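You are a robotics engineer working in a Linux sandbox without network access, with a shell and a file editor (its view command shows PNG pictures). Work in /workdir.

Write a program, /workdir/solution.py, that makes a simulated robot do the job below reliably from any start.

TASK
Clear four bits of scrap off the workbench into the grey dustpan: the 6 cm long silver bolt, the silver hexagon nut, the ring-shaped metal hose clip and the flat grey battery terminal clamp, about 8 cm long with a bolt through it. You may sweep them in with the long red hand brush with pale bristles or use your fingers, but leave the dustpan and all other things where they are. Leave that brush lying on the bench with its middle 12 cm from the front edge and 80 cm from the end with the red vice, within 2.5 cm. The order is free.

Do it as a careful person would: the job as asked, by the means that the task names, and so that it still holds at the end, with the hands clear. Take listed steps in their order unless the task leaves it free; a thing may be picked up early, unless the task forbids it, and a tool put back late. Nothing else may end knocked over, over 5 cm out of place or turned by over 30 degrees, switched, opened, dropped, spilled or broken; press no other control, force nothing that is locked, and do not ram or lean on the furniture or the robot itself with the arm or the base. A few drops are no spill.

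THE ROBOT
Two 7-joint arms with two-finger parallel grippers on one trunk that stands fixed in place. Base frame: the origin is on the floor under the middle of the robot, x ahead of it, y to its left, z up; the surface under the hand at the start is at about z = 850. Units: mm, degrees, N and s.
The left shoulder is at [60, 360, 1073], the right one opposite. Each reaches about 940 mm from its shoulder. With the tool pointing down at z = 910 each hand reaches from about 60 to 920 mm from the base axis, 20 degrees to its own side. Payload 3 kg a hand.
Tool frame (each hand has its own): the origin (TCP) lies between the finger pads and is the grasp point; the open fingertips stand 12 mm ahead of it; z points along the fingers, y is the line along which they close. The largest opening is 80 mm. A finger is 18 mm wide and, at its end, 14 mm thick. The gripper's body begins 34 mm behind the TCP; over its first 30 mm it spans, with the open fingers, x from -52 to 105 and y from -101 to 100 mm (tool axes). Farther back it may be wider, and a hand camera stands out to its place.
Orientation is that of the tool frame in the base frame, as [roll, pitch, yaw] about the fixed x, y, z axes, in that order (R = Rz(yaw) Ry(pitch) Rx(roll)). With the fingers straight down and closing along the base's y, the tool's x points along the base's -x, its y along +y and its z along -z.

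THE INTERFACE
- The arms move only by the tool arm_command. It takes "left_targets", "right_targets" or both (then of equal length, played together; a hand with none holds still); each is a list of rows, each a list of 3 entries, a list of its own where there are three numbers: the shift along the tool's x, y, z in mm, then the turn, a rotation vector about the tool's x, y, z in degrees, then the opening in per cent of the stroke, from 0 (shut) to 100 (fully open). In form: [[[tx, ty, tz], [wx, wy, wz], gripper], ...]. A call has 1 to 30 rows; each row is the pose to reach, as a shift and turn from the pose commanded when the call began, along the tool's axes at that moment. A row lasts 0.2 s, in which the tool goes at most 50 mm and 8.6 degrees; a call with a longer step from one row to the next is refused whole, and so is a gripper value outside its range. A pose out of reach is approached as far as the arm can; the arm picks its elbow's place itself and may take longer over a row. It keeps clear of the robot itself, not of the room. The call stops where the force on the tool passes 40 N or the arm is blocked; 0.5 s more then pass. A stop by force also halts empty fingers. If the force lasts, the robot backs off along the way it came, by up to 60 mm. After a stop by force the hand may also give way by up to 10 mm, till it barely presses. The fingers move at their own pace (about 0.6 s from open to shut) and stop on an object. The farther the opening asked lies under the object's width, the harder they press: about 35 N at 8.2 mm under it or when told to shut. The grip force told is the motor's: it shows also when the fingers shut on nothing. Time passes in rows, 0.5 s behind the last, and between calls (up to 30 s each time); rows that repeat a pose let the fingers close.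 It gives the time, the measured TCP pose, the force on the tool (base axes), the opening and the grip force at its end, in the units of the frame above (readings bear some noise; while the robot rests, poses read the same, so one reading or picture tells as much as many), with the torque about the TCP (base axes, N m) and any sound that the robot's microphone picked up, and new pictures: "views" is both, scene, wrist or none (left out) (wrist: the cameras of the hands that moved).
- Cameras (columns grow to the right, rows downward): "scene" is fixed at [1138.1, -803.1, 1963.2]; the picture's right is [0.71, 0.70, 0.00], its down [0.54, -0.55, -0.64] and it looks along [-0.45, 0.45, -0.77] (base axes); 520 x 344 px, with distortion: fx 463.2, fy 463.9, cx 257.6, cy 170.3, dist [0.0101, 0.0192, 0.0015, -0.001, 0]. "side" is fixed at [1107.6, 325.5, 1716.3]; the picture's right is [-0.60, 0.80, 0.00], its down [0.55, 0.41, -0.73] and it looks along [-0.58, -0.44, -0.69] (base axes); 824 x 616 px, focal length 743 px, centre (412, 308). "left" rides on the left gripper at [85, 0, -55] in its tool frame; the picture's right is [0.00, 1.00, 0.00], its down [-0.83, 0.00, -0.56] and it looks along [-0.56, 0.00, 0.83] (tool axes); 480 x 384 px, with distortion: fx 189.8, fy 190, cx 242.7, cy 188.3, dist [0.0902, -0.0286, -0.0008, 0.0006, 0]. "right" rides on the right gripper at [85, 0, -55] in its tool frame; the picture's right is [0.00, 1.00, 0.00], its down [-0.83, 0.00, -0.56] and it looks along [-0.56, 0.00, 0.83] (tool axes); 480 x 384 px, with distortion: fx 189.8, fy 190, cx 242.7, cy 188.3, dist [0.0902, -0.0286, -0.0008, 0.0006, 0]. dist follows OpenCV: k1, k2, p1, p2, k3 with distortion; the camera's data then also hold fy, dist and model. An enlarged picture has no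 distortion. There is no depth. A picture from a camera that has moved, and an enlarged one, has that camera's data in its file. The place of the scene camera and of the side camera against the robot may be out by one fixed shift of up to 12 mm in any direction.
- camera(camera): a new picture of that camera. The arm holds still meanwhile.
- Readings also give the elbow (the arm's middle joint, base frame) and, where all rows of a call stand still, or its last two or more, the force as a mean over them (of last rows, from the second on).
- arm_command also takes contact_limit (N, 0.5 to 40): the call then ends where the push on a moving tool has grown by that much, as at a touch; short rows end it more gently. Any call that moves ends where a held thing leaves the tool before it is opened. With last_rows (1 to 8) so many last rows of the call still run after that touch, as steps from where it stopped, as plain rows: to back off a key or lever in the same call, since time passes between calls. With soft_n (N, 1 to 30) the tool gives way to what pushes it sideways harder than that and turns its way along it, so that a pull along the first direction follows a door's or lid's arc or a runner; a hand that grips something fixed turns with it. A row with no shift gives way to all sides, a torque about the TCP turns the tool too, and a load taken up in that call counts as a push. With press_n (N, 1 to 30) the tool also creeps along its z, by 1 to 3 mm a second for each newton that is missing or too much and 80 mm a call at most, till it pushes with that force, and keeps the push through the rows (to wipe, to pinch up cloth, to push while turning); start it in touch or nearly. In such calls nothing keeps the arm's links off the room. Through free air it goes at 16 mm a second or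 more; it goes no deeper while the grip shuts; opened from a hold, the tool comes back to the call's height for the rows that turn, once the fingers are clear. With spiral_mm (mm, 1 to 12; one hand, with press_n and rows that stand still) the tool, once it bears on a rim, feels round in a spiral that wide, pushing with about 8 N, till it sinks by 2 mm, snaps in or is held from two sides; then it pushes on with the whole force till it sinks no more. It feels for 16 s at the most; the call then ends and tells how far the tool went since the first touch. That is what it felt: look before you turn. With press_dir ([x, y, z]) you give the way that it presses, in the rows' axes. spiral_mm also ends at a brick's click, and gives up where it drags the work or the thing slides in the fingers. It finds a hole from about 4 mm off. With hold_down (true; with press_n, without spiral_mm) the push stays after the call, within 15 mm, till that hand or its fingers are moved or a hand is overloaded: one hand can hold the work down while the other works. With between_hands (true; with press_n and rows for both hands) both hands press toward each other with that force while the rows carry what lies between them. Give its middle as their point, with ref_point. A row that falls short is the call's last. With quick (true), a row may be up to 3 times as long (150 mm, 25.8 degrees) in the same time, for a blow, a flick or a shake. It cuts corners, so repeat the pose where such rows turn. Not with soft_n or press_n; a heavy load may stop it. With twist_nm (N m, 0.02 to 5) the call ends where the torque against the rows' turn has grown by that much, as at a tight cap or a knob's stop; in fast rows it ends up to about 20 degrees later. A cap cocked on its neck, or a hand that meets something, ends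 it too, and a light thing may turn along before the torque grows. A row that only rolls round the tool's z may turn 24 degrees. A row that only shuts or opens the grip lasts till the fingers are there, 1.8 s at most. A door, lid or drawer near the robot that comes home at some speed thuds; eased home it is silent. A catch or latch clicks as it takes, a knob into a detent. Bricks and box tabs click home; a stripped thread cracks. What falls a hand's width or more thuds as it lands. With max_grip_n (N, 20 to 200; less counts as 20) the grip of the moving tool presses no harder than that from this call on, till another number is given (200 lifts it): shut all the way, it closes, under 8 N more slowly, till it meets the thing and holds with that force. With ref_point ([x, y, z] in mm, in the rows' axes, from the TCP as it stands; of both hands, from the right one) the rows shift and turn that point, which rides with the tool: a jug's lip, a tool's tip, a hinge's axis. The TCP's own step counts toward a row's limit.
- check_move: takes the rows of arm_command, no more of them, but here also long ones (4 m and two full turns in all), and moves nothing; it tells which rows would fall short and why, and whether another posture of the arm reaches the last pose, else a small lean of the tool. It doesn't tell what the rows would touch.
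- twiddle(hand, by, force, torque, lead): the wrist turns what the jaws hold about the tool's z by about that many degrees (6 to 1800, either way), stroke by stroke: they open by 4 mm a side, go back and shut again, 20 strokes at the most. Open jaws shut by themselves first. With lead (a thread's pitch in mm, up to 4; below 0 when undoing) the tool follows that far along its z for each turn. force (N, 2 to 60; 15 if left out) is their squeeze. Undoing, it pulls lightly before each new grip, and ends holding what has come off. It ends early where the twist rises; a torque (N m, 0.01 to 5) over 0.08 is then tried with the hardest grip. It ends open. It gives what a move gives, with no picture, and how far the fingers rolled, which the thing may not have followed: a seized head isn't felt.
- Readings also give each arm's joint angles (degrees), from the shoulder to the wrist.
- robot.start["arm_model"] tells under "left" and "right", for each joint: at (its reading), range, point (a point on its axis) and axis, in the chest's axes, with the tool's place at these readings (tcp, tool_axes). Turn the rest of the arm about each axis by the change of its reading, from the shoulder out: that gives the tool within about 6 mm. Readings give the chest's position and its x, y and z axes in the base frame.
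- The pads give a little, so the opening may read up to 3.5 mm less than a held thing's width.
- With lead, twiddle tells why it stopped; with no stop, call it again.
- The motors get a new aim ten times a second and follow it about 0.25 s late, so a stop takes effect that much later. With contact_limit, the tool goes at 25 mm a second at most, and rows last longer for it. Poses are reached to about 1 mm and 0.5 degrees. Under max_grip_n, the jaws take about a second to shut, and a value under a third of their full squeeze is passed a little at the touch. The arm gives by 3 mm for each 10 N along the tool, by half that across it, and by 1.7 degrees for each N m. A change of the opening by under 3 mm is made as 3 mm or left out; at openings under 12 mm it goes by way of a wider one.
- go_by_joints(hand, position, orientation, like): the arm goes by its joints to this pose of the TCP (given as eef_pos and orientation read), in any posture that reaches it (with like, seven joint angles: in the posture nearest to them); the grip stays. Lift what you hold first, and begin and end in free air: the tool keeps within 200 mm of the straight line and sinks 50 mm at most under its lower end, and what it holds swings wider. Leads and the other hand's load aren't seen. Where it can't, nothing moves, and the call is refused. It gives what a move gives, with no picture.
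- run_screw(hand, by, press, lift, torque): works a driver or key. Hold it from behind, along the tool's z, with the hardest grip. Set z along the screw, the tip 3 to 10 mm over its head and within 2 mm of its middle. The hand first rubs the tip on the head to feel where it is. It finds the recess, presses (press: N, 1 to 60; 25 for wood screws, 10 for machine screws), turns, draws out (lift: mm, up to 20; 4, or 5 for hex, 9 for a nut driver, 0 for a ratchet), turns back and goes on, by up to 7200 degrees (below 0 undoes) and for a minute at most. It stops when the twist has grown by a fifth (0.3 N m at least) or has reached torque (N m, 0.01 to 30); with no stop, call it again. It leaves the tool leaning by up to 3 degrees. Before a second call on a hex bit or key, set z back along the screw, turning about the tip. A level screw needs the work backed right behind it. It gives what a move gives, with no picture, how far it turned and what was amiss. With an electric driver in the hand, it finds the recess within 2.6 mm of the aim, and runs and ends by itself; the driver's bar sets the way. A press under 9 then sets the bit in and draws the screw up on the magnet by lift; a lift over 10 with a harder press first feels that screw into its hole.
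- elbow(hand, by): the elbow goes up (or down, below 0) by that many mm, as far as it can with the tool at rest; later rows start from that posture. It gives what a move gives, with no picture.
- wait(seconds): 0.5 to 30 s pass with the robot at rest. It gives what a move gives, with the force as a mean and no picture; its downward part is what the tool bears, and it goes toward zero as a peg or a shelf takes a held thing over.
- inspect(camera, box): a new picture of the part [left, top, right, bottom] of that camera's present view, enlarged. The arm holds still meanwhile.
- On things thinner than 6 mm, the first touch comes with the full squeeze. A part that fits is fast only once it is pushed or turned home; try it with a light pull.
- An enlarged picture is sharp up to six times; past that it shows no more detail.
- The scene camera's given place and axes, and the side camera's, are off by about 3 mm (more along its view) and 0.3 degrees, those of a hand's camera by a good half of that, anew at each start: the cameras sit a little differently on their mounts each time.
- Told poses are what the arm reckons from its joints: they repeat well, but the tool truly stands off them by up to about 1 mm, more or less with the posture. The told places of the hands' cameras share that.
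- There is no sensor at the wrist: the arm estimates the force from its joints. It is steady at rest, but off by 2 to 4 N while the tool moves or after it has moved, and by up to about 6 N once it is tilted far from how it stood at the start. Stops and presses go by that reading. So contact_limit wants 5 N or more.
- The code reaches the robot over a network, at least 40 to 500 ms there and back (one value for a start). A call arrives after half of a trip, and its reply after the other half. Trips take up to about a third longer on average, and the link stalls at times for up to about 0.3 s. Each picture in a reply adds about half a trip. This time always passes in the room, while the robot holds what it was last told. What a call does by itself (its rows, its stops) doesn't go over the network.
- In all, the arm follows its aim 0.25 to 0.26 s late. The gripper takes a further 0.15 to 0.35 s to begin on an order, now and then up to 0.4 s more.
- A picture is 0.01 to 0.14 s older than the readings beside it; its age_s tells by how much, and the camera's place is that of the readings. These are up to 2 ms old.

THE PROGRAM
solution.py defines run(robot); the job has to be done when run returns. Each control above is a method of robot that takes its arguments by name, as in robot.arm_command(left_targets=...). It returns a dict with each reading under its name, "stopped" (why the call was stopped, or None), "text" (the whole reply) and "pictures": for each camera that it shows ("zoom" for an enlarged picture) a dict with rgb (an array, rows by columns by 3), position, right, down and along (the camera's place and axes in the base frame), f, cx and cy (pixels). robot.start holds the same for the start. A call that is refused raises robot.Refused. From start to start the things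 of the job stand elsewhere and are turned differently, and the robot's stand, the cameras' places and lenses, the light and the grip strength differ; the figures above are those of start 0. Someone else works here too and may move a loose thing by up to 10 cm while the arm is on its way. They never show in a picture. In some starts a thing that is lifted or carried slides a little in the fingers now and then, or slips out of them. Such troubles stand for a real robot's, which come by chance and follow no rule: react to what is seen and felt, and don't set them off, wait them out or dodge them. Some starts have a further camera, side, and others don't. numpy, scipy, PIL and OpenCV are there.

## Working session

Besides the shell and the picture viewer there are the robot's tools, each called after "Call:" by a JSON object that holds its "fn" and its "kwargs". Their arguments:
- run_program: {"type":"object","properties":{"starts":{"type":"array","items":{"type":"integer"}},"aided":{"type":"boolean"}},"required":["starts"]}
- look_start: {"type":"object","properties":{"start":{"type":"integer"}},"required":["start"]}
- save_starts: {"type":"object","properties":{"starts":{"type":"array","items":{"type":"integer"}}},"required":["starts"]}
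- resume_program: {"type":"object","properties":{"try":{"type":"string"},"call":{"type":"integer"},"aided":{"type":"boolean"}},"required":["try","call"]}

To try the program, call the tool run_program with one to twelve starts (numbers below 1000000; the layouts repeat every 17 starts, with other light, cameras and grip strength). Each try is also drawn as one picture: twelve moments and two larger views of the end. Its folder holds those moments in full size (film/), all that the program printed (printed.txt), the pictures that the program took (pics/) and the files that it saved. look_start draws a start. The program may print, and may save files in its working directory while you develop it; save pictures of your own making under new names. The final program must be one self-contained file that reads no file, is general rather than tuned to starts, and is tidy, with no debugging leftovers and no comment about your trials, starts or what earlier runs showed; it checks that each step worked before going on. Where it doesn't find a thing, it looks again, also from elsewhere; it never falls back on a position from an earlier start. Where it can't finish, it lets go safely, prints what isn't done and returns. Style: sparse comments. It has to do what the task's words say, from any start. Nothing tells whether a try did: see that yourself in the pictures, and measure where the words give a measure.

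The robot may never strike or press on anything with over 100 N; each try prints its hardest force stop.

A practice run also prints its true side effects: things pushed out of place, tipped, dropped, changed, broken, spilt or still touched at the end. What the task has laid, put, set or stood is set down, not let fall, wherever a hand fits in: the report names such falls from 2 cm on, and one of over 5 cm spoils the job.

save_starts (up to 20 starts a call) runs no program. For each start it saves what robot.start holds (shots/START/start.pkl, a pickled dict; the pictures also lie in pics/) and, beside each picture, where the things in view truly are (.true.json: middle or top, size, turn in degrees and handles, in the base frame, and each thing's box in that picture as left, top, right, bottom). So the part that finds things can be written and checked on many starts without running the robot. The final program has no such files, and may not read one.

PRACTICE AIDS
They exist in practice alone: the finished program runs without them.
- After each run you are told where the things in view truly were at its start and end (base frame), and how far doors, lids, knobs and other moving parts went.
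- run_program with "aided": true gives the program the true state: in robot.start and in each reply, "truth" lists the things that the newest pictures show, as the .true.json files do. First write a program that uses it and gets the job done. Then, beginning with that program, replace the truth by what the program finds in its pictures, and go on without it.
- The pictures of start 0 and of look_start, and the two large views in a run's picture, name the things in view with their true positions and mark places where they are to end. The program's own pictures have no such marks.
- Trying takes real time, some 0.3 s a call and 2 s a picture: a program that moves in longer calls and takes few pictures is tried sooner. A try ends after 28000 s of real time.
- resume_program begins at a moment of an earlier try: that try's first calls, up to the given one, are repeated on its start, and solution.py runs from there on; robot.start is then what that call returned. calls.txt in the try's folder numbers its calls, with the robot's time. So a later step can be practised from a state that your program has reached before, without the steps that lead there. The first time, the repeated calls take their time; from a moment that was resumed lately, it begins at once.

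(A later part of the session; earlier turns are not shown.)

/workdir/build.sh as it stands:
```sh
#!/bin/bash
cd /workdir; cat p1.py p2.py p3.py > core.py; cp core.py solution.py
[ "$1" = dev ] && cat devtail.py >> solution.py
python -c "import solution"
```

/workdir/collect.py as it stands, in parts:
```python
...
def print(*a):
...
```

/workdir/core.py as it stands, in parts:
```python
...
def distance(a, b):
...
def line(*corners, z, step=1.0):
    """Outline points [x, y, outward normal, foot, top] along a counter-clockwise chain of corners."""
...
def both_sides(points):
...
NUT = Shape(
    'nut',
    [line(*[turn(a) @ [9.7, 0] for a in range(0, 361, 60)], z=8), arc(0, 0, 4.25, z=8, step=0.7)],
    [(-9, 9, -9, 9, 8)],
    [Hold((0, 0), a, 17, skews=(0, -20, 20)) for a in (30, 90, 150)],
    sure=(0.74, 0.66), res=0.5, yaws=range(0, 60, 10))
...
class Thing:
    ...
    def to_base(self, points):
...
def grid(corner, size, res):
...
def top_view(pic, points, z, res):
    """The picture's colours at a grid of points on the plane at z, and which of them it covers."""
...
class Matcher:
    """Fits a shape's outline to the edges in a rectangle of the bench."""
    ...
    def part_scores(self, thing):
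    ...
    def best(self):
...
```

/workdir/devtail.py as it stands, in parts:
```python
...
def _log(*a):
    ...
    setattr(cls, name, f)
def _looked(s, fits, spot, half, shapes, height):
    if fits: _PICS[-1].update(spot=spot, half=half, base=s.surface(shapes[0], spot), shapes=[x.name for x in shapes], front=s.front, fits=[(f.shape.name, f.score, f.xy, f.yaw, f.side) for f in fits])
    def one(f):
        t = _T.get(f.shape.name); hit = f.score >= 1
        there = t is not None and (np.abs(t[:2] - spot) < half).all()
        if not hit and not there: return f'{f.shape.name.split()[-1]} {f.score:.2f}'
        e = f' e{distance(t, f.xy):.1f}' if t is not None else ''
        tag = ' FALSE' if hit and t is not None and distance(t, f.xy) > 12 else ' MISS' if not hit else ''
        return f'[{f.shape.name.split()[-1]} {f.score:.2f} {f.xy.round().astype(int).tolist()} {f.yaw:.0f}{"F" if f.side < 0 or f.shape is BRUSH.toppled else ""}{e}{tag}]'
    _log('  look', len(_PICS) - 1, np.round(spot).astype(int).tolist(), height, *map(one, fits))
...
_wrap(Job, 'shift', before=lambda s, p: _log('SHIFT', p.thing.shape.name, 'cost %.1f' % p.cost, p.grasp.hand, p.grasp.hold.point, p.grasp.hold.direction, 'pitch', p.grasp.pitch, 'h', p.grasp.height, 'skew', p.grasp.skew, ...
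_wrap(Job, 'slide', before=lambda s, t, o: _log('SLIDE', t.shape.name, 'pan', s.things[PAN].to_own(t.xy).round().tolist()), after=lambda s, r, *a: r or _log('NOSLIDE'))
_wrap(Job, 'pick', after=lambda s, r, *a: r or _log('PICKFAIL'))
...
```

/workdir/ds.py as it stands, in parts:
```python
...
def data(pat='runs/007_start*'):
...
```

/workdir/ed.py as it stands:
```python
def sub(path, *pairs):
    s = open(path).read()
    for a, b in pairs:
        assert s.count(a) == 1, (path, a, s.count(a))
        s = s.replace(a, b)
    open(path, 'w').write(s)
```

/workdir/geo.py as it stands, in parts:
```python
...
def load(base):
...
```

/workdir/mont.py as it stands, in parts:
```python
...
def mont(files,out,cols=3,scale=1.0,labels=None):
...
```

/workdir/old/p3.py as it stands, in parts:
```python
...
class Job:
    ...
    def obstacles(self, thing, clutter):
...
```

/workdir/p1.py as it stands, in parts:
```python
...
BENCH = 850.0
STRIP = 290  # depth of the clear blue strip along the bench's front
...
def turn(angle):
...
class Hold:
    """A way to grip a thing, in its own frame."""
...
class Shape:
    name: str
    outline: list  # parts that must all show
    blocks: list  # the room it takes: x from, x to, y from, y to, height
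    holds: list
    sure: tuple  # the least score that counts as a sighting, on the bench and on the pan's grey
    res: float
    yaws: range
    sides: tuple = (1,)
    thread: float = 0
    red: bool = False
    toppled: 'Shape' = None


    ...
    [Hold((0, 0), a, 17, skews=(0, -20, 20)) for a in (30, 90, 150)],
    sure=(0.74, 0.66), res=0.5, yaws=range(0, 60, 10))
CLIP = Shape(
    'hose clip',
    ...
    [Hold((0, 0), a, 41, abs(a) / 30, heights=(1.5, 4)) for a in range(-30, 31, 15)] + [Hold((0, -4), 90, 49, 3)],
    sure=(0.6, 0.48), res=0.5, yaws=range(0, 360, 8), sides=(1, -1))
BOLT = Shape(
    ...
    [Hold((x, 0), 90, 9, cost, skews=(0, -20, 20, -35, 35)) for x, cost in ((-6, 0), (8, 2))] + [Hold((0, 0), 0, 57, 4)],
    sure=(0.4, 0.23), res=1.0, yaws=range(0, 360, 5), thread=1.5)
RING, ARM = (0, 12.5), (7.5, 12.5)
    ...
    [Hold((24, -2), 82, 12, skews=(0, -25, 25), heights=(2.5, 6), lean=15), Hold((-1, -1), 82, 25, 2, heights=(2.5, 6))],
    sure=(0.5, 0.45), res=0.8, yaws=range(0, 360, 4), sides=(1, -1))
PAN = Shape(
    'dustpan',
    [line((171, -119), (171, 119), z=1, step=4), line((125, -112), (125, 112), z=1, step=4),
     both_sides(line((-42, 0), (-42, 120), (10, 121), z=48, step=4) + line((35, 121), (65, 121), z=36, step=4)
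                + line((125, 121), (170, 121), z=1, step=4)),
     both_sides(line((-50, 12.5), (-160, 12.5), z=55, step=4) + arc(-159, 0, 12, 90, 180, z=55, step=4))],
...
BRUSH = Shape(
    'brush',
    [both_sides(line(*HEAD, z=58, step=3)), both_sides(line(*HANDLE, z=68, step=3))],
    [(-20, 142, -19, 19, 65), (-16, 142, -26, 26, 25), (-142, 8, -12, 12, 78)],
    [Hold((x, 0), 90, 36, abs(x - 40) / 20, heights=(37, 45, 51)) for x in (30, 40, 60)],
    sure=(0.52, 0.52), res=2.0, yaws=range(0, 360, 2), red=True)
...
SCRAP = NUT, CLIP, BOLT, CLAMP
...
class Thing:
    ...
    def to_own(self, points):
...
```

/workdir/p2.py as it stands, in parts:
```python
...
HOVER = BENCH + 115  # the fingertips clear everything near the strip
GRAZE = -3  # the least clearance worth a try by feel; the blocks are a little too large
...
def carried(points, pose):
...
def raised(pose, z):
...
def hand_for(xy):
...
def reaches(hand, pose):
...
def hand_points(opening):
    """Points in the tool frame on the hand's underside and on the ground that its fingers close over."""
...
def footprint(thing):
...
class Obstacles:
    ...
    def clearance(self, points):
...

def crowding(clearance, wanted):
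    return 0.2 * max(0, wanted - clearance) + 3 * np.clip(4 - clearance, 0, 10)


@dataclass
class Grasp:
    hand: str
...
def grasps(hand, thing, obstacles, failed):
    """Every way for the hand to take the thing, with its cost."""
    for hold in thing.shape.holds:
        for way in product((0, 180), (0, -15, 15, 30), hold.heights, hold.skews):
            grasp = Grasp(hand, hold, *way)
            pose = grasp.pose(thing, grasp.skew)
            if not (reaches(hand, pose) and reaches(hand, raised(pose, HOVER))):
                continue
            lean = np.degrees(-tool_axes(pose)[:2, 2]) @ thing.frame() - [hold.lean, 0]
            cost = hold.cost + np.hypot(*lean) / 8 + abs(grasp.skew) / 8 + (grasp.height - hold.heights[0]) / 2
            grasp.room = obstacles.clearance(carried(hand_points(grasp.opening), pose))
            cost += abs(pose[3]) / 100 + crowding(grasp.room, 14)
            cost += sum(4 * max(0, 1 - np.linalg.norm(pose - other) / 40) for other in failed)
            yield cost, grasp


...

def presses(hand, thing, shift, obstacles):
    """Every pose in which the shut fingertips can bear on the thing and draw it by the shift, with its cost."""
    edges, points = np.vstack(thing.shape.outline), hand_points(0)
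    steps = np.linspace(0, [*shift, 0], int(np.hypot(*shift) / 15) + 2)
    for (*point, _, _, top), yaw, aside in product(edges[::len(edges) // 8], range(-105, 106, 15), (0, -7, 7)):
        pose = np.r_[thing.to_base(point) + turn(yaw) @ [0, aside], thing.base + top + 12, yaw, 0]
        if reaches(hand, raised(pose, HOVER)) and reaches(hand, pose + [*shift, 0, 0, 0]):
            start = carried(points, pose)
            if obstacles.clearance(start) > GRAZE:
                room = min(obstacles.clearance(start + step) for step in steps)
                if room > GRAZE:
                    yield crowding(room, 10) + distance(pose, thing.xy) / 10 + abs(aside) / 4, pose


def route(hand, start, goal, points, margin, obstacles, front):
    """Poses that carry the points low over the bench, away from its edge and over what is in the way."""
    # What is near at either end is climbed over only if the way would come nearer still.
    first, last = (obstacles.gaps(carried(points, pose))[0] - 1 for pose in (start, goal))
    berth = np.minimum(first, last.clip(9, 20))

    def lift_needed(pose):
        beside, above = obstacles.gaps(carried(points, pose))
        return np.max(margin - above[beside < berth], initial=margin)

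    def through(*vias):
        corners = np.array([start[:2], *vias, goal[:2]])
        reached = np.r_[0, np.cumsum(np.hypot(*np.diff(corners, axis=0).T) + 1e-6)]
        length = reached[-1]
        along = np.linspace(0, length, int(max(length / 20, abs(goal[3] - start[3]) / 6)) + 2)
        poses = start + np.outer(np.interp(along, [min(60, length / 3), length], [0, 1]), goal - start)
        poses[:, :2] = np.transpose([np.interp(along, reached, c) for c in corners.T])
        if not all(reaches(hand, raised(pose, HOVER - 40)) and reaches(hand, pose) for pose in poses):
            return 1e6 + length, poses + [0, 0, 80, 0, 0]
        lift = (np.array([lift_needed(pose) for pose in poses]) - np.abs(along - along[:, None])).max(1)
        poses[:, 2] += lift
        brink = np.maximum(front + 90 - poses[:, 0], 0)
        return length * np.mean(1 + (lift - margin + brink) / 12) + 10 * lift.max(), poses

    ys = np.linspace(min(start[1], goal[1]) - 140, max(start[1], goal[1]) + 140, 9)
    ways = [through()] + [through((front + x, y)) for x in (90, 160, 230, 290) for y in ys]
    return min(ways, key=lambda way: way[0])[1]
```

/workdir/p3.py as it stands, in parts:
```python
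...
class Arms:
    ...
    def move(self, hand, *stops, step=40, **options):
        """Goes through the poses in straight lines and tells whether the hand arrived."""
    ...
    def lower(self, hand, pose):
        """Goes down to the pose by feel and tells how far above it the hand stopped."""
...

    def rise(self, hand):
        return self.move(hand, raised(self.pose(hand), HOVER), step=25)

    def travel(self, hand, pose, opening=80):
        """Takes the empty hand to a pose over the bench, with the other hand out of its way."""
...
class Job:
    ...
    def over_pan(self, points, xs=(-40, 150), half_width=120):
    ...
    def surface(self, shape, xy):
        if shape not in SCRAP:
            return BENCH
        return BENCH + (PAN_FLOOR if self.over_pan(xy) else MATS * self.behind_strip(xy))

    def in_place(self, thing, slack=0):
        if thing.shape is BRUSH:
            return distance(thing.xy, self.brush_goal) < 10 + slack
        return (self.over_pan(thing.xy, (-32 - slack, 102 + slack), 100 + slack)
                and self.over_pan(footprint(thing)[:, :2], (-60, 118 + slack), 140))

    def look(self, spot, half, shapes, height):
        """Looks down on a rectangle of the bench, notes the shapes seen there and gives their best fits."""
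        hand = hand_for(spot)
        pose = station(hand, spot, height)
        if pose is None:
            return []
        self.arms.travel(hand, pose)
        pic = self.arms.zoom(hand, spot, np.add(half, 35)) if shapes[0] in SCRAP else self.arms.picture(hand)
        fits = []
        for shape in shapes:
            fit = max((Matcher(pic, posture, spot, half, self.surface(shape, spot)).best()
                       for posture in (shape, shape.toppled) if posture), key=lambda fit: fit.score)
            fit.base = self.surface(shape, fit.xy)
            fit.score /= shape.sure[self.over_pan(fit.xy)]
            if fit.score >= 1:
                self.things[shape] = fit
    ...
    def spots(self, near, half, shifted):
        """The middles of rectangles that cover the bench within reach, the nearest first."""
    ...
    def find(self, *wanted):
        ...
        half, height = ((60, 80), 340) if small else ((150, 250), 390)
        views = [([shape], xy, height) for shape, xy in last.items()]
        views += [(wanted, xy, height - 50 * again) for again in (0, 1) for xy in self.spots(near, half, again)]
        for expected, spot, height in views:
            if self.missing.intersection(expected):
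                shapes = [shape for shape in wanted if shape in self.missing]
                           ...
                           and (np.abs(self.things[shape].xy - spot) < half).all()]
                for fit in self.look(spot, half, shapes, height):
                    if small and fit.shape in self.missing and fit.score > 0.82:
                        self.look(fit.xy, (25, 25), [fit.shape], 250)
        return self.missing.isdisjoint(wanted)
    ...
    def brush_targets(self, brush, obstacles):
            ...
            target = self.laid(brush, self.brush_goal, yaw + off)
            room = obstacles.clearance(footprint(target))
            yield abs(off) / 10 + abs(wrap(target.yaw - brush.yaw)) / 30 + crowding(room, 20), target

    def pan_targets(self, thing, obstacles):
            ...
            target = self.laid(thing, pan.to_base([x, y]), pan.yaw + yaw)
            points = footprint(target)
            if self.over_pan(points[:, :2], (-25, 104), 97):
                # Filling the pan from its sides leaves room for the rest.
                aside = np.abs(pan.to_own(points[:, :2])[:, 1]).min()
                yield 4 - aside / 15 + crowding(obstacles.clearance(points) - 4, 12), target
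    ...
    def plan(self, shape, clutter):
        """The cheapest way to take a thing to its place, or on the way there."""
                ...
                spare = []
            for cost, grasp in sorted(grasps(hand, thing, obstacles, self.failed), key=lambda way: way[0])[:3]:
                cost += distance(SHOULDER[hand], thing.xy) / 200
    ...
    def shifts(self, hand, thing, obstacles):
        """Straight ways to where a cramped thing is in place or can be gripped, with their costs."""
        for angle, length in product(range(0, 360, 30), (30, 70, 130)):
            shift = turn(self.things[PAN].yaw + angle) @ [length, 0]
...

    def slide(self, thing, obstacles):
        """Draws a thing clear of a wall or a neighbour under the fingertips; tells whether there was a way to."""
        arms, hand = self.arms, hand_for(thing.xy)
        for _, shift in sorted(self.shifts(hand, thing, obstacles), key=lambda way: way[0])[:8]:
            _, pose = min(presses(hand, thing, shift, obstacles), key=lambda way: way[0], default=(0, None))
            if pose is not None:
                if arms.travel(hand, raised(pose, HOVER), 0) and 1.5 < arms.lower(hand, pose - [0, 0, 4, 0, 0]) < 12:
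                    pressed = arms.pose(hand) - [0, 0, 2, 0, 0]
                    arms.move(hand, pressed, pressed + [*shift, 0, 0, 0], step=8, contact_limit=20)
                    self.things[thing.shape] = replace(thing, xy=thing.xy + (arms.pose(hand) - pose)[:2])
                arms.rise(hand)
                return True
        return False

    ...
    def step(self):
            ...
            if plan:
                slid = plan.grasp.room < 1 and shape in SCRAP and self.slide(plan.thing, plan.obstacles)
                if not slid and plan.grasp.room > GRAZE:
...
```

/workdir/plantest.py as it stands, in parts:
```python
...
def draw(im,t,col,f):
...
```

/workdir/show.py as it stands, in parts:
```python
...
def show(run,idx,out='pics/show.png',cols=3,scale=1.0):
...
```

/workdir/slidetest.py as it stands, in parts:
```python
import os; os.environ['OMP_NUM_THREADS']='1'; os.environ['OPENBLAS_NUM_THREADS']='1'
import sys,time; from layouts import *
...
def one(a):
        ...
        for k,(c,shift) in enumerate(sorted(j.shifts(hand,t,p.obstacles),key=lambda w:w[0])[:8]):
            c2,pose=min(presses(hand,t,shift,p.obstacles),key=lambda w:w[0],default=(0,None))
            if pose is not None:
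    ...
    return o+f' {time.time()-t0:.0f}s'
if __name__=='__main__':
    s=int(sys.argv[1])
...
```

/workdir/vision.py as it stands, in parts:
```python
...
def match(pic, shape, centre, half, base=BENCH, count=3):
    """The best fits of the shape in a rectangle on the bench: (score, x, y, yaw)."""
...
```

```bash
cd /workdir && python - <<'EOF'
import pickle,cv2,numpy as np
from mont import mont
ims=[];labs=[]
for run,i in (('015_start16',44),('015_start16',89),('015_start3',30),('015_start3',32),('015_start14',78),('015_start14',118)):
    p=pickle.load(open(f'runs/{run}/data.pkl','rb'))['pics'][i]; im=np.ascontiguousarray(p['rgb'][:,:,::-1]); print(im.shape,round(p['f']))
    ims.append(cv2.resize(im,(480,int(480*im.shape[0]/im.shape[1])),interpolation=cv2.INTER_AREA)); labs.append(f'{run} {i}')
H=max(i.shape[0] for i in ims); ims=[np.pad(i,((0,H-i.shape[0]),(0,0),(0,0))) for i in ims]
mont(ims,'pics/show.png',3,1.0,labs)
EOF
```

```text
(384, 480, 3) 558
(384, 480, 3) 472
(384, 480, 3) 567
(384, 480, 3) 568
(384, 480, 3) 555
(384, 480, 3) 453
```

View /workdir/pics/show.png

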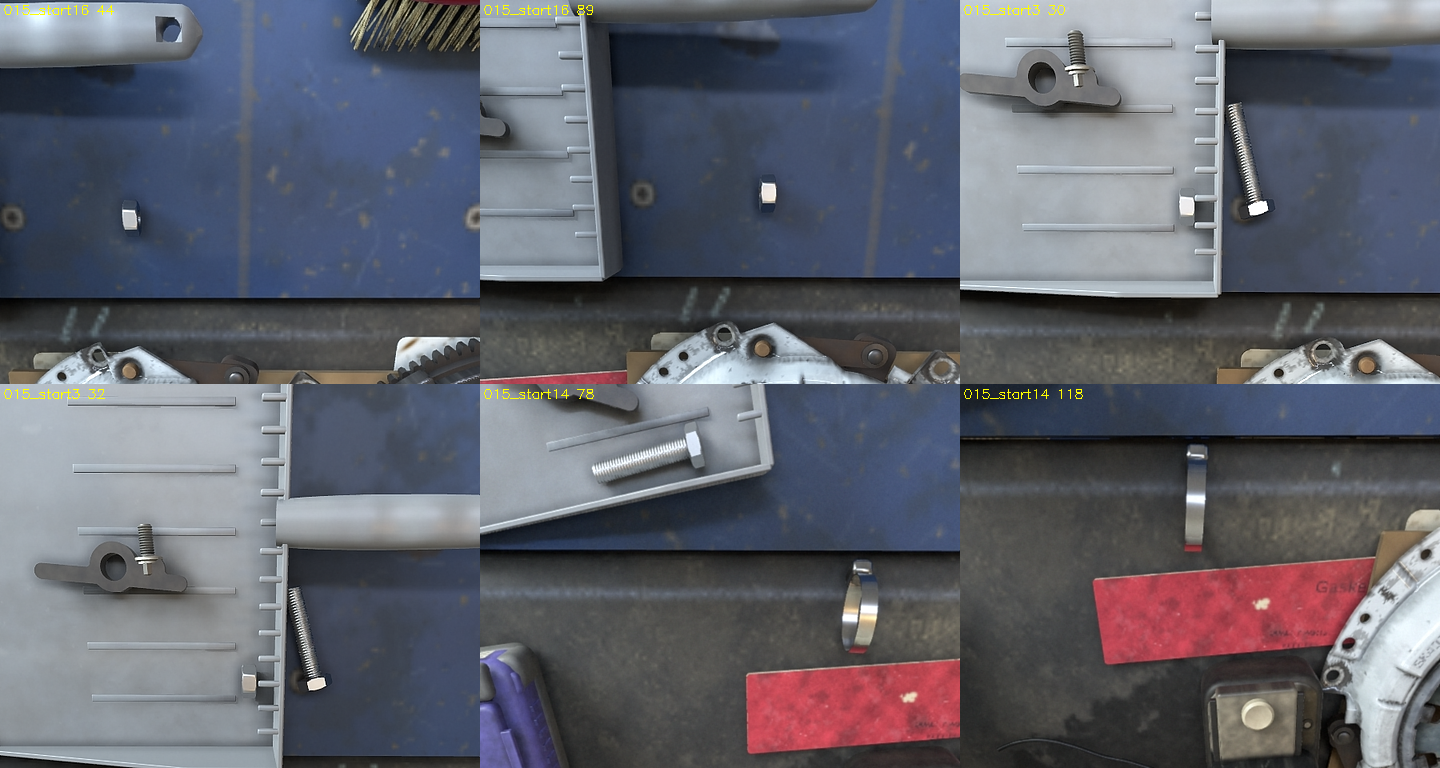

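```bash
cd /workdir && cat > nutedge.py <<'EOF'
import os; os.environ['OMP_NUM_THREADS']='1'; os.environ['OPENBLAS_NUM_THREADS']='1'
import pickle,glob,numpy as np,cv2
from core import *
from multiprocessing import Pool
cv2.setNumThreads(1)
E=replace(NUT,outline=[line((-4.6,-3.8),(4.6,-3.8),z=17,step=.7)+line((4.6,3.8),(-4.6,3.8),z=17,step=.7),
  line((4.8,-3),(4.8,3),z=17,step=.7)+line((-4.8,3),(-4.8,-3),z=17,step=.7),
  both_sides(line((5.5,-3.8),(9,-3.8),z=12.5,step=.7)+line((-9,-3.8),(-5.5,-3.8),z=12.5,step=.7))],yaws=range(0,180,10))
def one(p):
    f=Matcher(p,E,p['spot'],p['half'],p['base']).best()
    t=p['truth'].get('nut')
    return round(f.score,2),round(distance(t,f.xy)),t[4]-t[2]>15,f.xy[0]-p['front'],p['id'],(np.abs(t[:2]-p['spot'])<p['half']).all()
if __name__=='__main__':
    P=[]
    for r,st in (('015_start16',2),('015_start3',3),('015_start14',4),('012_start5',1),('012_start10',1),('012_start7',1)):
        D=pickle.load(open(f'runs/{r}/data.pkl','rb'))['pics']
        for i,p in enumerate(D):
            if 'spot' in p and p['half'][0]<100 and 'nut' in p['truth']:
                t=p['truth']['nut']
                if i%st==0 or (t[4]-t[2]>15 and (np.abs(t[:2]-p['spot'])<p['half']).all()): P.append(dict(p,id=f'{r[4:]}:{i}'))
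    R=Pool(2).map(one,P,4); print(len(R))
    print('true',[(s,d,i) for s,d,e,x,i,inn in R if e and inn])
    F=sorted([(s,round(x),d,i) for s,d,e,x,i,inn in R if not(e and d<6)],reverse=True)
    print('false strip',[f for f in F if f[1]<295][:10]); print('false behind',[f for f in F if f[1]>=295][:6])
EOF
time python nutedge.py | sed 's/np.float64//g'
```

```text
348
true [((0.69), 1, 'start16:44'), ((0.69), 1, 'start16:45'), ((0.68), 1, 'start16:89'), ((0.61), 0, 'start16:128'), ((0.68), 1, 'start16:131'), ((0.62), 1, 'start16:175'), ((0.6), 37, 'start3:30'), ((0.69), 2, 'start3:32'), ((0.47), 53, 'start3:74'), ((0.57), 2, 'start3:123'), ((0.61), 1, 'start3:134'), ((0.68), 1, 'start3:139'), ((0.2), 43, 'start3:181'), ((0.59), 1, 'start3:224'), ((0.7), 2, 'start3:228'), ((0.25), 43, 'start3:270')]
false strip [((0.6), 228, 37, 'start3:30'), ((0.6), 138, 67, 'start16:24'), ((0.6), 98, 203, 'start16:90'), ((0.59), 98, 203, 'start16:176'), ((0.58), 228, 276, 'start3:27'), ((0.55), 96, 290, 'start3:192'), ((0.53), 256, 246, 'start14:68'), ((0.53), 234, 110, 'start3:129'), ((0.53), 226, 198, 'start14:48'), ((0.52), 257, 249, 'start14:72')]
false behind [((0.58), 352, 202, 'start3:231'), ((0.57), 352, 344, 'start3:6'), ((0.55), 431, 219, 'start16:142'), ((0.55), 429, 477, 'start14:80'), ((0.55), 429, 460, 'start3:15'), ((0.53), 433, 331, 'start10:15')]
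real	0m30.697s
user	0m57.054s
sys	0m1.777s
```

```bash
cd /workdir && cat > nutedge2.py <<'EOF'
from nutedge import *
def sh(a,b,w,far,res=.5):
    parts=[both_sides(line((-a+.6,-b),(a-.6,-b),z=17,step=.7)), line((a,-b+.8),(a,b-.8),z=17,step=.7)+line((-a,b-.8),(-a,-b+.8),z=17,step=.7)]
    if w: parts.append(both_sides(line((a+1,-w),(9,-w),z=12.5,step=.7)+line((-9,-w),(-a-1,-w),z=12.5,step=.7)))
    if far: parts.append(line((far,-2.5),(far,2.5),z=8.5,step=.7)+line((-far,2.5),(-far,-2.5),z=8.5,step=.7))
    return replace(NUT,outline=parts,yaws=range(0,180,10),res=res)
P=[]
for r,idx in (('015_start16',(44,45,89,128,131,175)),('015_start3',(30,32,123,134,139,224,228))):
    D=pickle.load(open(f'runs/{r}/data.pkl','rb'))['pics']; P+=[D[i] for i in idx]
for args in ((4.8,3.8,3.8,0),(4.8,3.8,3.8,9.5),(4.8,3.4,3.4,9.5),(4.8,4.2,4.2,9.5),(4.4,3.8,3.8,9.2),(5.2,3.8,3.8,9.8),(4.8,3.8,0,0)):
    S=sh(*args); out=[]
    for p in P:
        t=p['truth']['nut']; m=Matcher(p,S,t[:2],(6,6),p['base']); f=m.best(); out.append([f.score,*m.part_scores(f)])
    out=np.array(out); print(args,out[:,0].round(2).tolist(),'parts',out[:,1:].mean(0).round(2))
EOF
python nutedge2.py
```

```text
(4.8, 3.8, 3.8, 0) [0.7, 0.68, 0.69, 0.63, 0.68, 0.64, 0.59, 0.66, 0.54, 0.6, 0.65, 0.58, 0.66] parts [0.89 0.8  0.37]
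(4.8, 3.8, 3.8, 9.5) [0.61, 0.64, 0.67, 0.54, 0.67, 0.61, 0.48, 0.42, 0.4, 0.49, 0.4, 0.49, 0.47] parts [0.89 0.79 0.37 0.34]
(4.8, 3.4, 3.4, 9.5) [0.56, 0.58, 0.6, 0.47, 0.61, 0.49, 0.46, 0.41, 0.36, 0.48, 0.39, 0.48, 0.45] parts [0.84 0.86 0.27 0.34]
(4.8, 4.2, 4.2, 9.5) [0.61, 0.64, 0.68, 0.55, 0.68, 0.63, 0.45, 0.41, 0.39, 0.45, 0.38, 0.45, 0.44] parts [0.88 0.69 0.4  0.34]
(4.4, 3.8, 3.8, 9.2) [0.56, 0.64, 0.62, 0.52, 0.65, 0.56, 0.46, 0.4, 0.37, 0.46, 0.38, 0.47, 0.45] parts [0.9  0.72 0.38 0.31]
(5.2, 3.8, 3.8, 9.8) [0.65, 0.63, 0.7, 0.55, 0.67, 0.63, 0.45, 0.43, 0.39, 0.5, 0.4, 0.48, 0.47] parts [0.87 0.8  0.37 0.35]
(4.8, 3.8, 0, 0) [0.89, 0.87, 0.9, 0.89, 0.87, 0.89, 0.86, 0.78, 0.61, 0.85, 0.8, 0.86, 0.81] parts [0.89 0.8 ]
```

```bash
cd /workdir && python - <<'EOF'
import re
s=open('nutedge.py').read()
s=re.sub(r"E=replace\(NUT.*?yaws=range\(0,180,10\)\)","E=replace(NUT,outline=[line((-4.2,-3.7),(4.2,-3.7),z=17,step=.7),line((4.2,3.7),(-4.2,3.7),z=17,step=.7),line((4.8,-3),(4.8,3),z=17,step=.7),line((-4.8,3),(-4.8,-3),z=17,step=.7)],yaws=range(0,180,10))",s,flags=re.S)
s=s.replace("    t=p['truth'].get('nut')\n","    t=p['truth'].get('nut')\n    v=top_view(p,f.to_base(grid([-9,-9],(37,37),.5)),f.base+17,.5)[0].mean(-1); m=np.ones((37,37),bool); m[6:31,8:29]=0; br=v[12:25,13:24].mean()/v[m].mean()\n").replace("return round(f.score,2),","return (round(float(f.score),2),round(float(br),1)),")
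open('nutedge.py','w').write(s)
EOF
python nutedge.py | sed 's/np.float64//g; s/start//g'
```

```text
348
true [((0.88, 3.1), 1, '16:44'), ((0.87, 3.0), 1, '16:45'), ((0.9, 3.7), 1, '16:89'), ((0.89, 3.1), 1, '16:128'), ((0.88, 2.9), 1, '16:131'), ((0.89, 3.5), 1, '16:175'), ((0.87, 1.8), 1, '3:30'), ((0.81, 1.5), 2, '3:32'), ((0.84, 1.4), 2, '3:74'), ((0.88, 0.4), 9, '3:123'), ((0.87, 1.8), 1, '3:134'), ((0.84, 1.5), 1, '3:139'), ((0.82, 1.4), 3, '3:181'), ((0.87, 1.8), 1, '3:224'), ((0.84, 1.6), 1, '3:228'), ((0.85, 1.5), 2, '3:270')]
false strip [((0.88, 0.4), 232, 9, '3:123'), ((0.73, 2.4), 99, 121, '5:8'), ((0.73, 1.2), 183, 181, '14:48'), ((0.72, 0.5), 230, 7, '3:225'), ((0.71, 3.2), 242, 115, '3:129'), ((0.71, 1.2), 183, 180, '14:60'), ((0.7, 1.2), 182, 180, '14:68'), ((0.7, 1.2), 182, 180, '14:56'), ((0.69, 2.9), 92, 82, '16:28'), ((0.69, 2.3), 131, 69, '5:36')]
false behind [((0.71, 0.9), 330, 809, '3:174'), ((0.69, 1.2), 351, 344, '3:6'), ((0.69, 1.2), 351, 202, '3:231'), ((0.69, 0.9), 330, 809, '3:306'), ((0.68, 2.4), 474, 246, '16:52'), ((0.68, 1.3), 357, 142, '16:132')]
```

```bash
cd /workdir && python - <<'EOF'
from ed import sub
sub('p1.py',
('''    sides: tuple = (1,)
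''','''    crests: tuple = ()  # where a fingertip can bear on it: x, y, height
    sides: tuple = (1,)
'''),
('''    sure=(0.74, 0.66), res=0.5, yaws=range(0, 60, 10))
''','''    sure=(0.74, 0.66), res=0.5, yaws=range(0, 60, 10), crests=((0, 0, 8), (4, 0, 8), (-2, 3.5, 8), (-2, -3.5, 8)))
NUT.toppled = replace(
    NUT,
    outline=[line(turn(a) @ corner, turn(a) @ end, z=17, step=0.7)
             for corner, end in (((-4.2, -3.7), (4.2, -3.7)), ((4.8, -3), (4.8, 3))) for a in (0, 180)],
    blocks=[(-10, 10, -4, 4, 17)], holds=[Hold((0, 0), 90, 9, skews=(0, -20, 20), heights=(3, 7))],
    sure=(0.79, 0.79), yaws=range(0, 180, 10), crests=((0, 0, 17),))
'''),
('''    sure=(0.6, 0.48), res=0.5, yaws=range(0, 360, 8), sides=(1, -1))''',
'''    sure=(0.6, 0.48), res=0.5, yaws=range(0, 360, 8), sides=(1, -1),
    crests=tuple((*turn(a) @ [17, 0], 10) for a in range(0, 360, 45)))'''),
('''    sure=(0.4, 0.23), res=1.0, yaws=range(0, 360, 5), thread=1.5)''',
'''    sure=(0.4, 0.23), res=1.0, yaws=range(0, 360, 5), crests=((-8, 0, 12), (5, 0, 11), (18, 0, 10)), thread=1.5)'''),
('''    sure=(0.5, 0.45), res=0.8, yaws=range(0, 360, 4), sides=(1, -1))''',
'''    sure=(0.5, 0.45), res=0.8, yaws=range(0, 360, 4), crests=((-1, -1, 12.5),), sides=(1, -1))'''))
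sub('p2.py',
('''    edges, points = np.vstack(thing.shape.outline), hand_points(0)
    steps = np.linspace(0, [*shift, 0], int(np.hypot(*shift) / 15) + 2)
    for (*point, _, _, top), yaw, aside in product(edges[::len(edges) // 8], range(-105, 106, 15), (0, -7, 7)):
        pose = np.r_[thing.to_base(point) + turn(yaw) @ [0, aside], thing.base + top + 12, yaw, 0]
        if reaches(hand, raised(pose, HOVER)) and reaches(hand, pose + [*shift, 0, 0, 0]):
            start = carried(points, pose)
            if obstacles.clearance(start) > GRAZE:
                room = min(obstacles.clearance(start + step) for step in steps)
                if room > GRAZE:
                    yield crowding(room, 10) + distance(pose, thing.xy) / 10 + abs(aside) / 4, pose
''','''    steps = np.linspace(0, [*shift, 0], int(np.hypot(*shift) / 15) + 2)
    asides = (0, 0), (0, -7), (0, 7), (-4, 0), (4, 0)
    for (*crest, top), yaw, aside in product(thing.shape.crests, range(-105, 106, 15), asides):
        pose = np.r_[thing.to_base(crest) + turn(yaw) @ aside, thing.base + top + 12, yaw, 0]
        points = carried(hand_points(0), pose)
        # Only the fingers' sloping backs may graze, never their tips.
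        tips = points[points[:, 2] < pose[2] - 11]
        if (reaches(hand, raised(pose, HOVER)) and reaches(hand, pose + [*shift, 0, 0, 0])
                and obstacles.clearance(points) > GRAZE and obstacles.clearance(tips) > 1):
            room = min(obstacles.clearance(points + step) for step in steps)
            if room > GRAZE:
                yield crowding(room, 10) + np.hypot(*aside) / 2 + discouraged(pose, failed), pose
'''),
('def presses(hand, thing, shift, obstacles):','def presses(hand, thing, shift, obstacles, failed):'),
('''            cost += sum(4 * max(0, 1 - np.linalg.norm(pose - other) / 40) for other in failed)
            yield cost, grasp''','''            yield cost + discouraged(pose, failed), grasp'''),
('''@dataclass
class Grasp:''','''def discouraged(pose, failed):
    return sum(4 * max(0, 1 - np.linalg.norm(pose - other) / 40) for other in failed)


@dataclass
class Grasp:'''))
sub('p3.py',
('''            room = obstacles.clearance(footprint(target))
            safe = self.front + 45 < target.xy[0] < max(self.front + STRIP - 20, thing.xy[0] + 25)
''','''            points = footprint(target)
            room = obstacles.clearance(points)
            safe = self.front + 45 < target.xy[0] and (shift[0] < 0 or points[:, 0].max() < self.front + STRIP)
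'''),
('''            _, pose = min(presses(hand, thing, shift, obstacles), key=lambda way: way[0], default=(0, None))
            if pose is not None:
                if arms.travel(hand, raised(pose, HOVER), 0) and 1.5 < arms.lower(hand, pose - [0, 0, 4, 0, 0]) < 12:
                    pressed = arms.pose(hand) - [0, 0, 2, 0, 0]
                    arms.move(hand, pressed, pressed + [*shift, 0, 0, 0], step=8, contact_limit=20)
                    self.things[thing.shape] = replace(thing, xy=thing.xy + (arms.pose(hand) - pose)[:2])
                arms.rise(hand)
                return True
''','''            _, pose = min(presses(hand, thing, shift, obstacles, self.failed), key=cheapness, default=(0, None))
            if pose is not None:
                self.failed.append(pose)
                if arms.travel(hand, raised(pose, HOVER), 0):
                    arms.draw(hand, pose, shift)
                    self.things[shape] = replace(thing, xy=thing.xy + (arms.pose(hand) - pose)[:2])
                arms.rise(hand)
                return True
'''),
('''    def slide(self, thing, obstacles):
        """Draws a thing clear of a wall or a neighbour under the fingertips; tells whether there was a way to."""
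        arms, hand = self.arms, hand_for(thing.xy)
        for _, shift in sorted(self.shifts(hand, thing, obstacles), key=lambda way: way[0])[:8]:
''','''    def slide(self, shape, obstacles):
        """Draws a thing clear of a wall or a neighbour under the fingertips; tells whether there was a way to."""
        arms, thing = self.arms, self.things[shape]
        hand = hand_for(thing.xy)
        for _, shift in sorted(self.shifts(hand, thing, obstacles), key=cheapness)[:8]:
'''),
('self.slide(plan.thing, plan.obstacles)','self.slide(shape, plan.obstacles)'),
('self.failed), key=lambda way: way[0])[:3]','self.failed), key=cheapness)[:3]'),
('''    def rise(self, hand):''','''    def draw(self, hand, pose, shift):
        """Bears on the thing under the pose and moves by the shift, as long as the fingertips stay on its top."""
        self.lower(hand, pose - [0, 0, 4, 0, 0])
        count = round(np.hypot(*shift) / 12)
        for _ in range(count):
            here = self.pose(hand)
            if not (-2.5 < here[2] - pose[2] < 6 and self.move(
                    hand, here + [*shift / count, 0, 0, 0], step=2.5, press_n=6, contact_limit=15)):
                return

    def rise(self, hand):'''),
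('''    def look(self, spot, half, shapes, height):''','''    def look(self, spot, half, shapes, height, toppled=False):'''),
('''            fit = max((Matcher(pic, posture, spot, half, self.surface(shape, spot)).best()
                       for posture in (shape, shape.toppled) if posture), key=lambda fit: fit.score)
            fit.base = self.surface(shape, fit.xy)
            fit.score /= shape.sure[self.over_pan(fit.xy)]
''','''            postures = [shape, shape.toppled] if toppled and shape.toppled else [shape]
            fit = max((self.match(pic, posture, spot, half) for posture in postures), key=lambda fit: fit.score)
'''),
('''    def look(self, spot,''','''    def match(self, pic, posture, spot, half):
        """The best fit in the picture, with a score of 1 or more for a sighting."""
        fit = Matcher(pic, posture, spot, half, self.surface(posture, spot)).best()
        fit.base = self.surface(posture, fit.xy)
        fit.score /= posture.sure[self.over_pan(fit.xy)]
        return fit

    def look(self, spot,'''),
('''        if shape not in SCRAP:
            return BENCH
''','''        if shape in (PAN, BRUSH, BRUSH.toppled):
            return BENCH
'''),
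('''        views = [([shape], xy, height) for shape, xy in last.items()]
        views += [(wanted, xy, height - 50 * again) for again in (0, 1) for xy in self.spots(near, half, again)]
        for expected, spot, height in views:
''','''        views = [([shape], xy, height, self.things[shape].shape is shape.toppled) for shape, xy in last.items()]
        views += [(wanted, xy, height - 50 * again, again) for again in (0, 1) for xy in self.spots(near, half, again)]
        for expected, spot, height, toppled in views:
'''),
('''                for fit in self.look(spot, half, shapes, height):
''','''                for shape, fit in zip(shapes, self.look(spot, half, shapes, height, toppled or not small)):
'''),
('''                    if small and fit.shape in self.missing and fit.score > 0.82:
                        self.look(fit.xy, (25, 25), [fit.shape], 250)''','''                    if small and shape in self.missing and fit.score > 0.82:
                        self.look(fit.xy, (25, 25), [shape], 250, toppled)'''),
('''        if thing.shape is BRUSH:
            return distance''','''        if thing.shape in (BRUSH, BRUSH.toppled):
            return distance'''))
sub('p2.py',('''def crowding(''','''def cheapness(way):
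    return way[0]


def crowding('''),('return min(ways, key=lambda way: way[0])[1]','return min(ways, key=cheapness)[1]'))
sub('devtail.py',("lambda s, t, o: _log('SLIDE', t.shape.name, 'pan', s.things[PAN].to_own(t.xy)","lambda s, t, o: _log('SLIDE', t.name, 'pan', s.things[PAN].to_own(s.things[t].xy)"),
("def _looked(s, fits, spot, half, shapes, height):","def _looked(s, fits, spot, half, shapes, height, toppled=False):"),("f.shape is BRUSH.toppled","f.shape in (BRUSH.toppled, NUT.toppled)"))
sub('slidetest.py',("presses(hand,t,shift,p.obstacles)","presses(hand,t,shift,p.obstacles,[])"))
EOF
grep -n "in_place\|SCRAP" p3.py | cut -c1-140; ./build.sh; python slidetest.py 16 | sed 's/ [0-9]*s |/ |/g; s/slide#//g; s/room //g'
```

```text
111:        self.missing = {PAN, BRUSH, *SCRAP}
142:    def in_place(self, thing, slack=0):
162:        pic = self.arms.zoom(hand, spot, np.add(half, 35)) if shapes[0] in SCRAP else self.arms.picture(hand)
185:        small = wanted[0] in SCRAP
192:                shapes += [shape for shape in SCRAP if small and shape not in self.missing
250:            if shape in SCRAP and hand != hand_for(self.things[PAN].xy):
269:                costs = [0] if self.in_place(target) else [cost for cost, _ in grasps(hand, target, obstacles, [])]
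334:        return self.missing.isdisjoint((shape, PAN)) and not self.in_place(self.things[shape])
348:                slid = plan.grasp.room < 1 and shape in SCRAP and self.slide(shape, plan.obstacles)
358:        self.find(*SCRAP)
377:        notes = [f'the {shape.name} was not found' for shape in (PAN, BRUSH, *SCRAP) if shape in self.missing]
379:                        for shape in (*SCRAP, BRUSH)
380:                        if shape not in self.missing and not self.in_place(self.things[shape], slack=14)]
nut(-53, 70): -6 NONE | nut(-58, 70): -6 0 [-130, 0] c7+25 | nut(-66, 70): -6 0 [-130, 0] c7+14 | nut(-80, 70): -6 0 [-130, 0] c7+11 | nut(-100, 70): -3 0 [-70, 0] c5+11 | nut(-60, 40): -4 0 [-113, 65] c7+19 | nut(-100, 25): -3 1 [-113, 65] c6+22 | nut(-60, -90): -4 0 [-130, 0] c5+19 | nut(0, 131): -4 NONE | nut(0, 145): 9 | nut(0, -135): -1 NONE | nut(60, 131): -3 NONE | nut(0, 108): -4 0 [0, -30] c1+3 | nut(-30, 108): -4 NONE |  clip(-66, 70): -6 0 [-130, 0] c5+3 |  clip(-75, -70): -11 0 [-130, 0] c6+1 |  clip(-100, 60): -4 0 [-70, 0] c5+1 |  clip(10, 143): 7 | bolt(-53, 70): -6 0 [-130, 0] c6+24 | bolt(-62, 70): -6 0 [-130, 0] c6+20 | bolt(-70, 70): -6 0 [-130, 0] c11+1 | bolt(-78, -70): -5 0 [-130, 0] c5+1 | bolt(10, 131): -3 NONE | bolt(10, 109): -3 0 [15, -26] c1+13 | bolt(-34, 50): -5 NONE | clamp(10, 137): -3 NONE | clamp(60, 137): -4 NONE | clamp(10, 150): 2 | clamp(10, 103): -3 0 [15, -26] c1+3 1s
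```

```bash
cd /workdir && python - <<'EOF'
from ed import sub
sub('p3.py',
('''            safe = self.front + 45 < target.xy[0] and (shift[0] < 0 or points[:, 0].max() < self.front + STRIP)
            if safe and room > 3 and''','''            safe = self.front + 45 < target.xy[0] and (shift[0] < 3 or points[:, 0].max() < self.front + STRIP + 5)
            if safe and room > 1 and'''),
('(30, 70, 130)):','(30, 70, 130, 180)):'))
EOF
./build.sh; python slidetest.py 16 | sed 's/ [0-9]*s |/ |/g; s/slide#//g; s/room //g' | tr '|' '\n' | grep -E "NONE|13[0-9]\)" | tr '\n' '|'; echo; python slidetest.py 14 | sed 's/ [0-9]*s |/ |/g; s/slide#//g; s/room //g' | tr '|' '\n' | grep -E "NONE|13[0-9]\)" | tr '\n' '|';  ./build.sh dev; cat exp3.py >> solution.py
```

```text
nut(-53, 70): -6 NONE | nut(0, 131): -4 0 [-70, 0] c5+6 | nut(0, -135): -1 NONE | nut(60, 131): -3 2 [90, -156] c13+24 | nut(-30, 108): -4 NONE | bolt(10, 131): -3 2 [-70, 0] c17+16 | bolt(-34, 50): -5 NONE | clamp(10, 137): -3 0 [-70, 0] c21+3 | clamp(60, 137): -4 NONE |
nut(-53, 70): -6 NONE | nut(-58, 70): -6 NONE | nut(-100, 25): -3 NONE | nut(0, 131): -4 0 [-180, 0] c6+12 | nut(0, -135): -1 NONE | nut(60, 131): -3 1 [-130, 0] c7+12 | nut(-30, 108): -4 NONE | bolt(10, 131): -4 0 [-180, 0] c11+22 | bolt(-34, 50): -5 NONE | clamp(10, 137): -3 0 [-130, 0] c10+6 | clamp(60, 137): -4 1 [-180, 0] c12+3 |
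```

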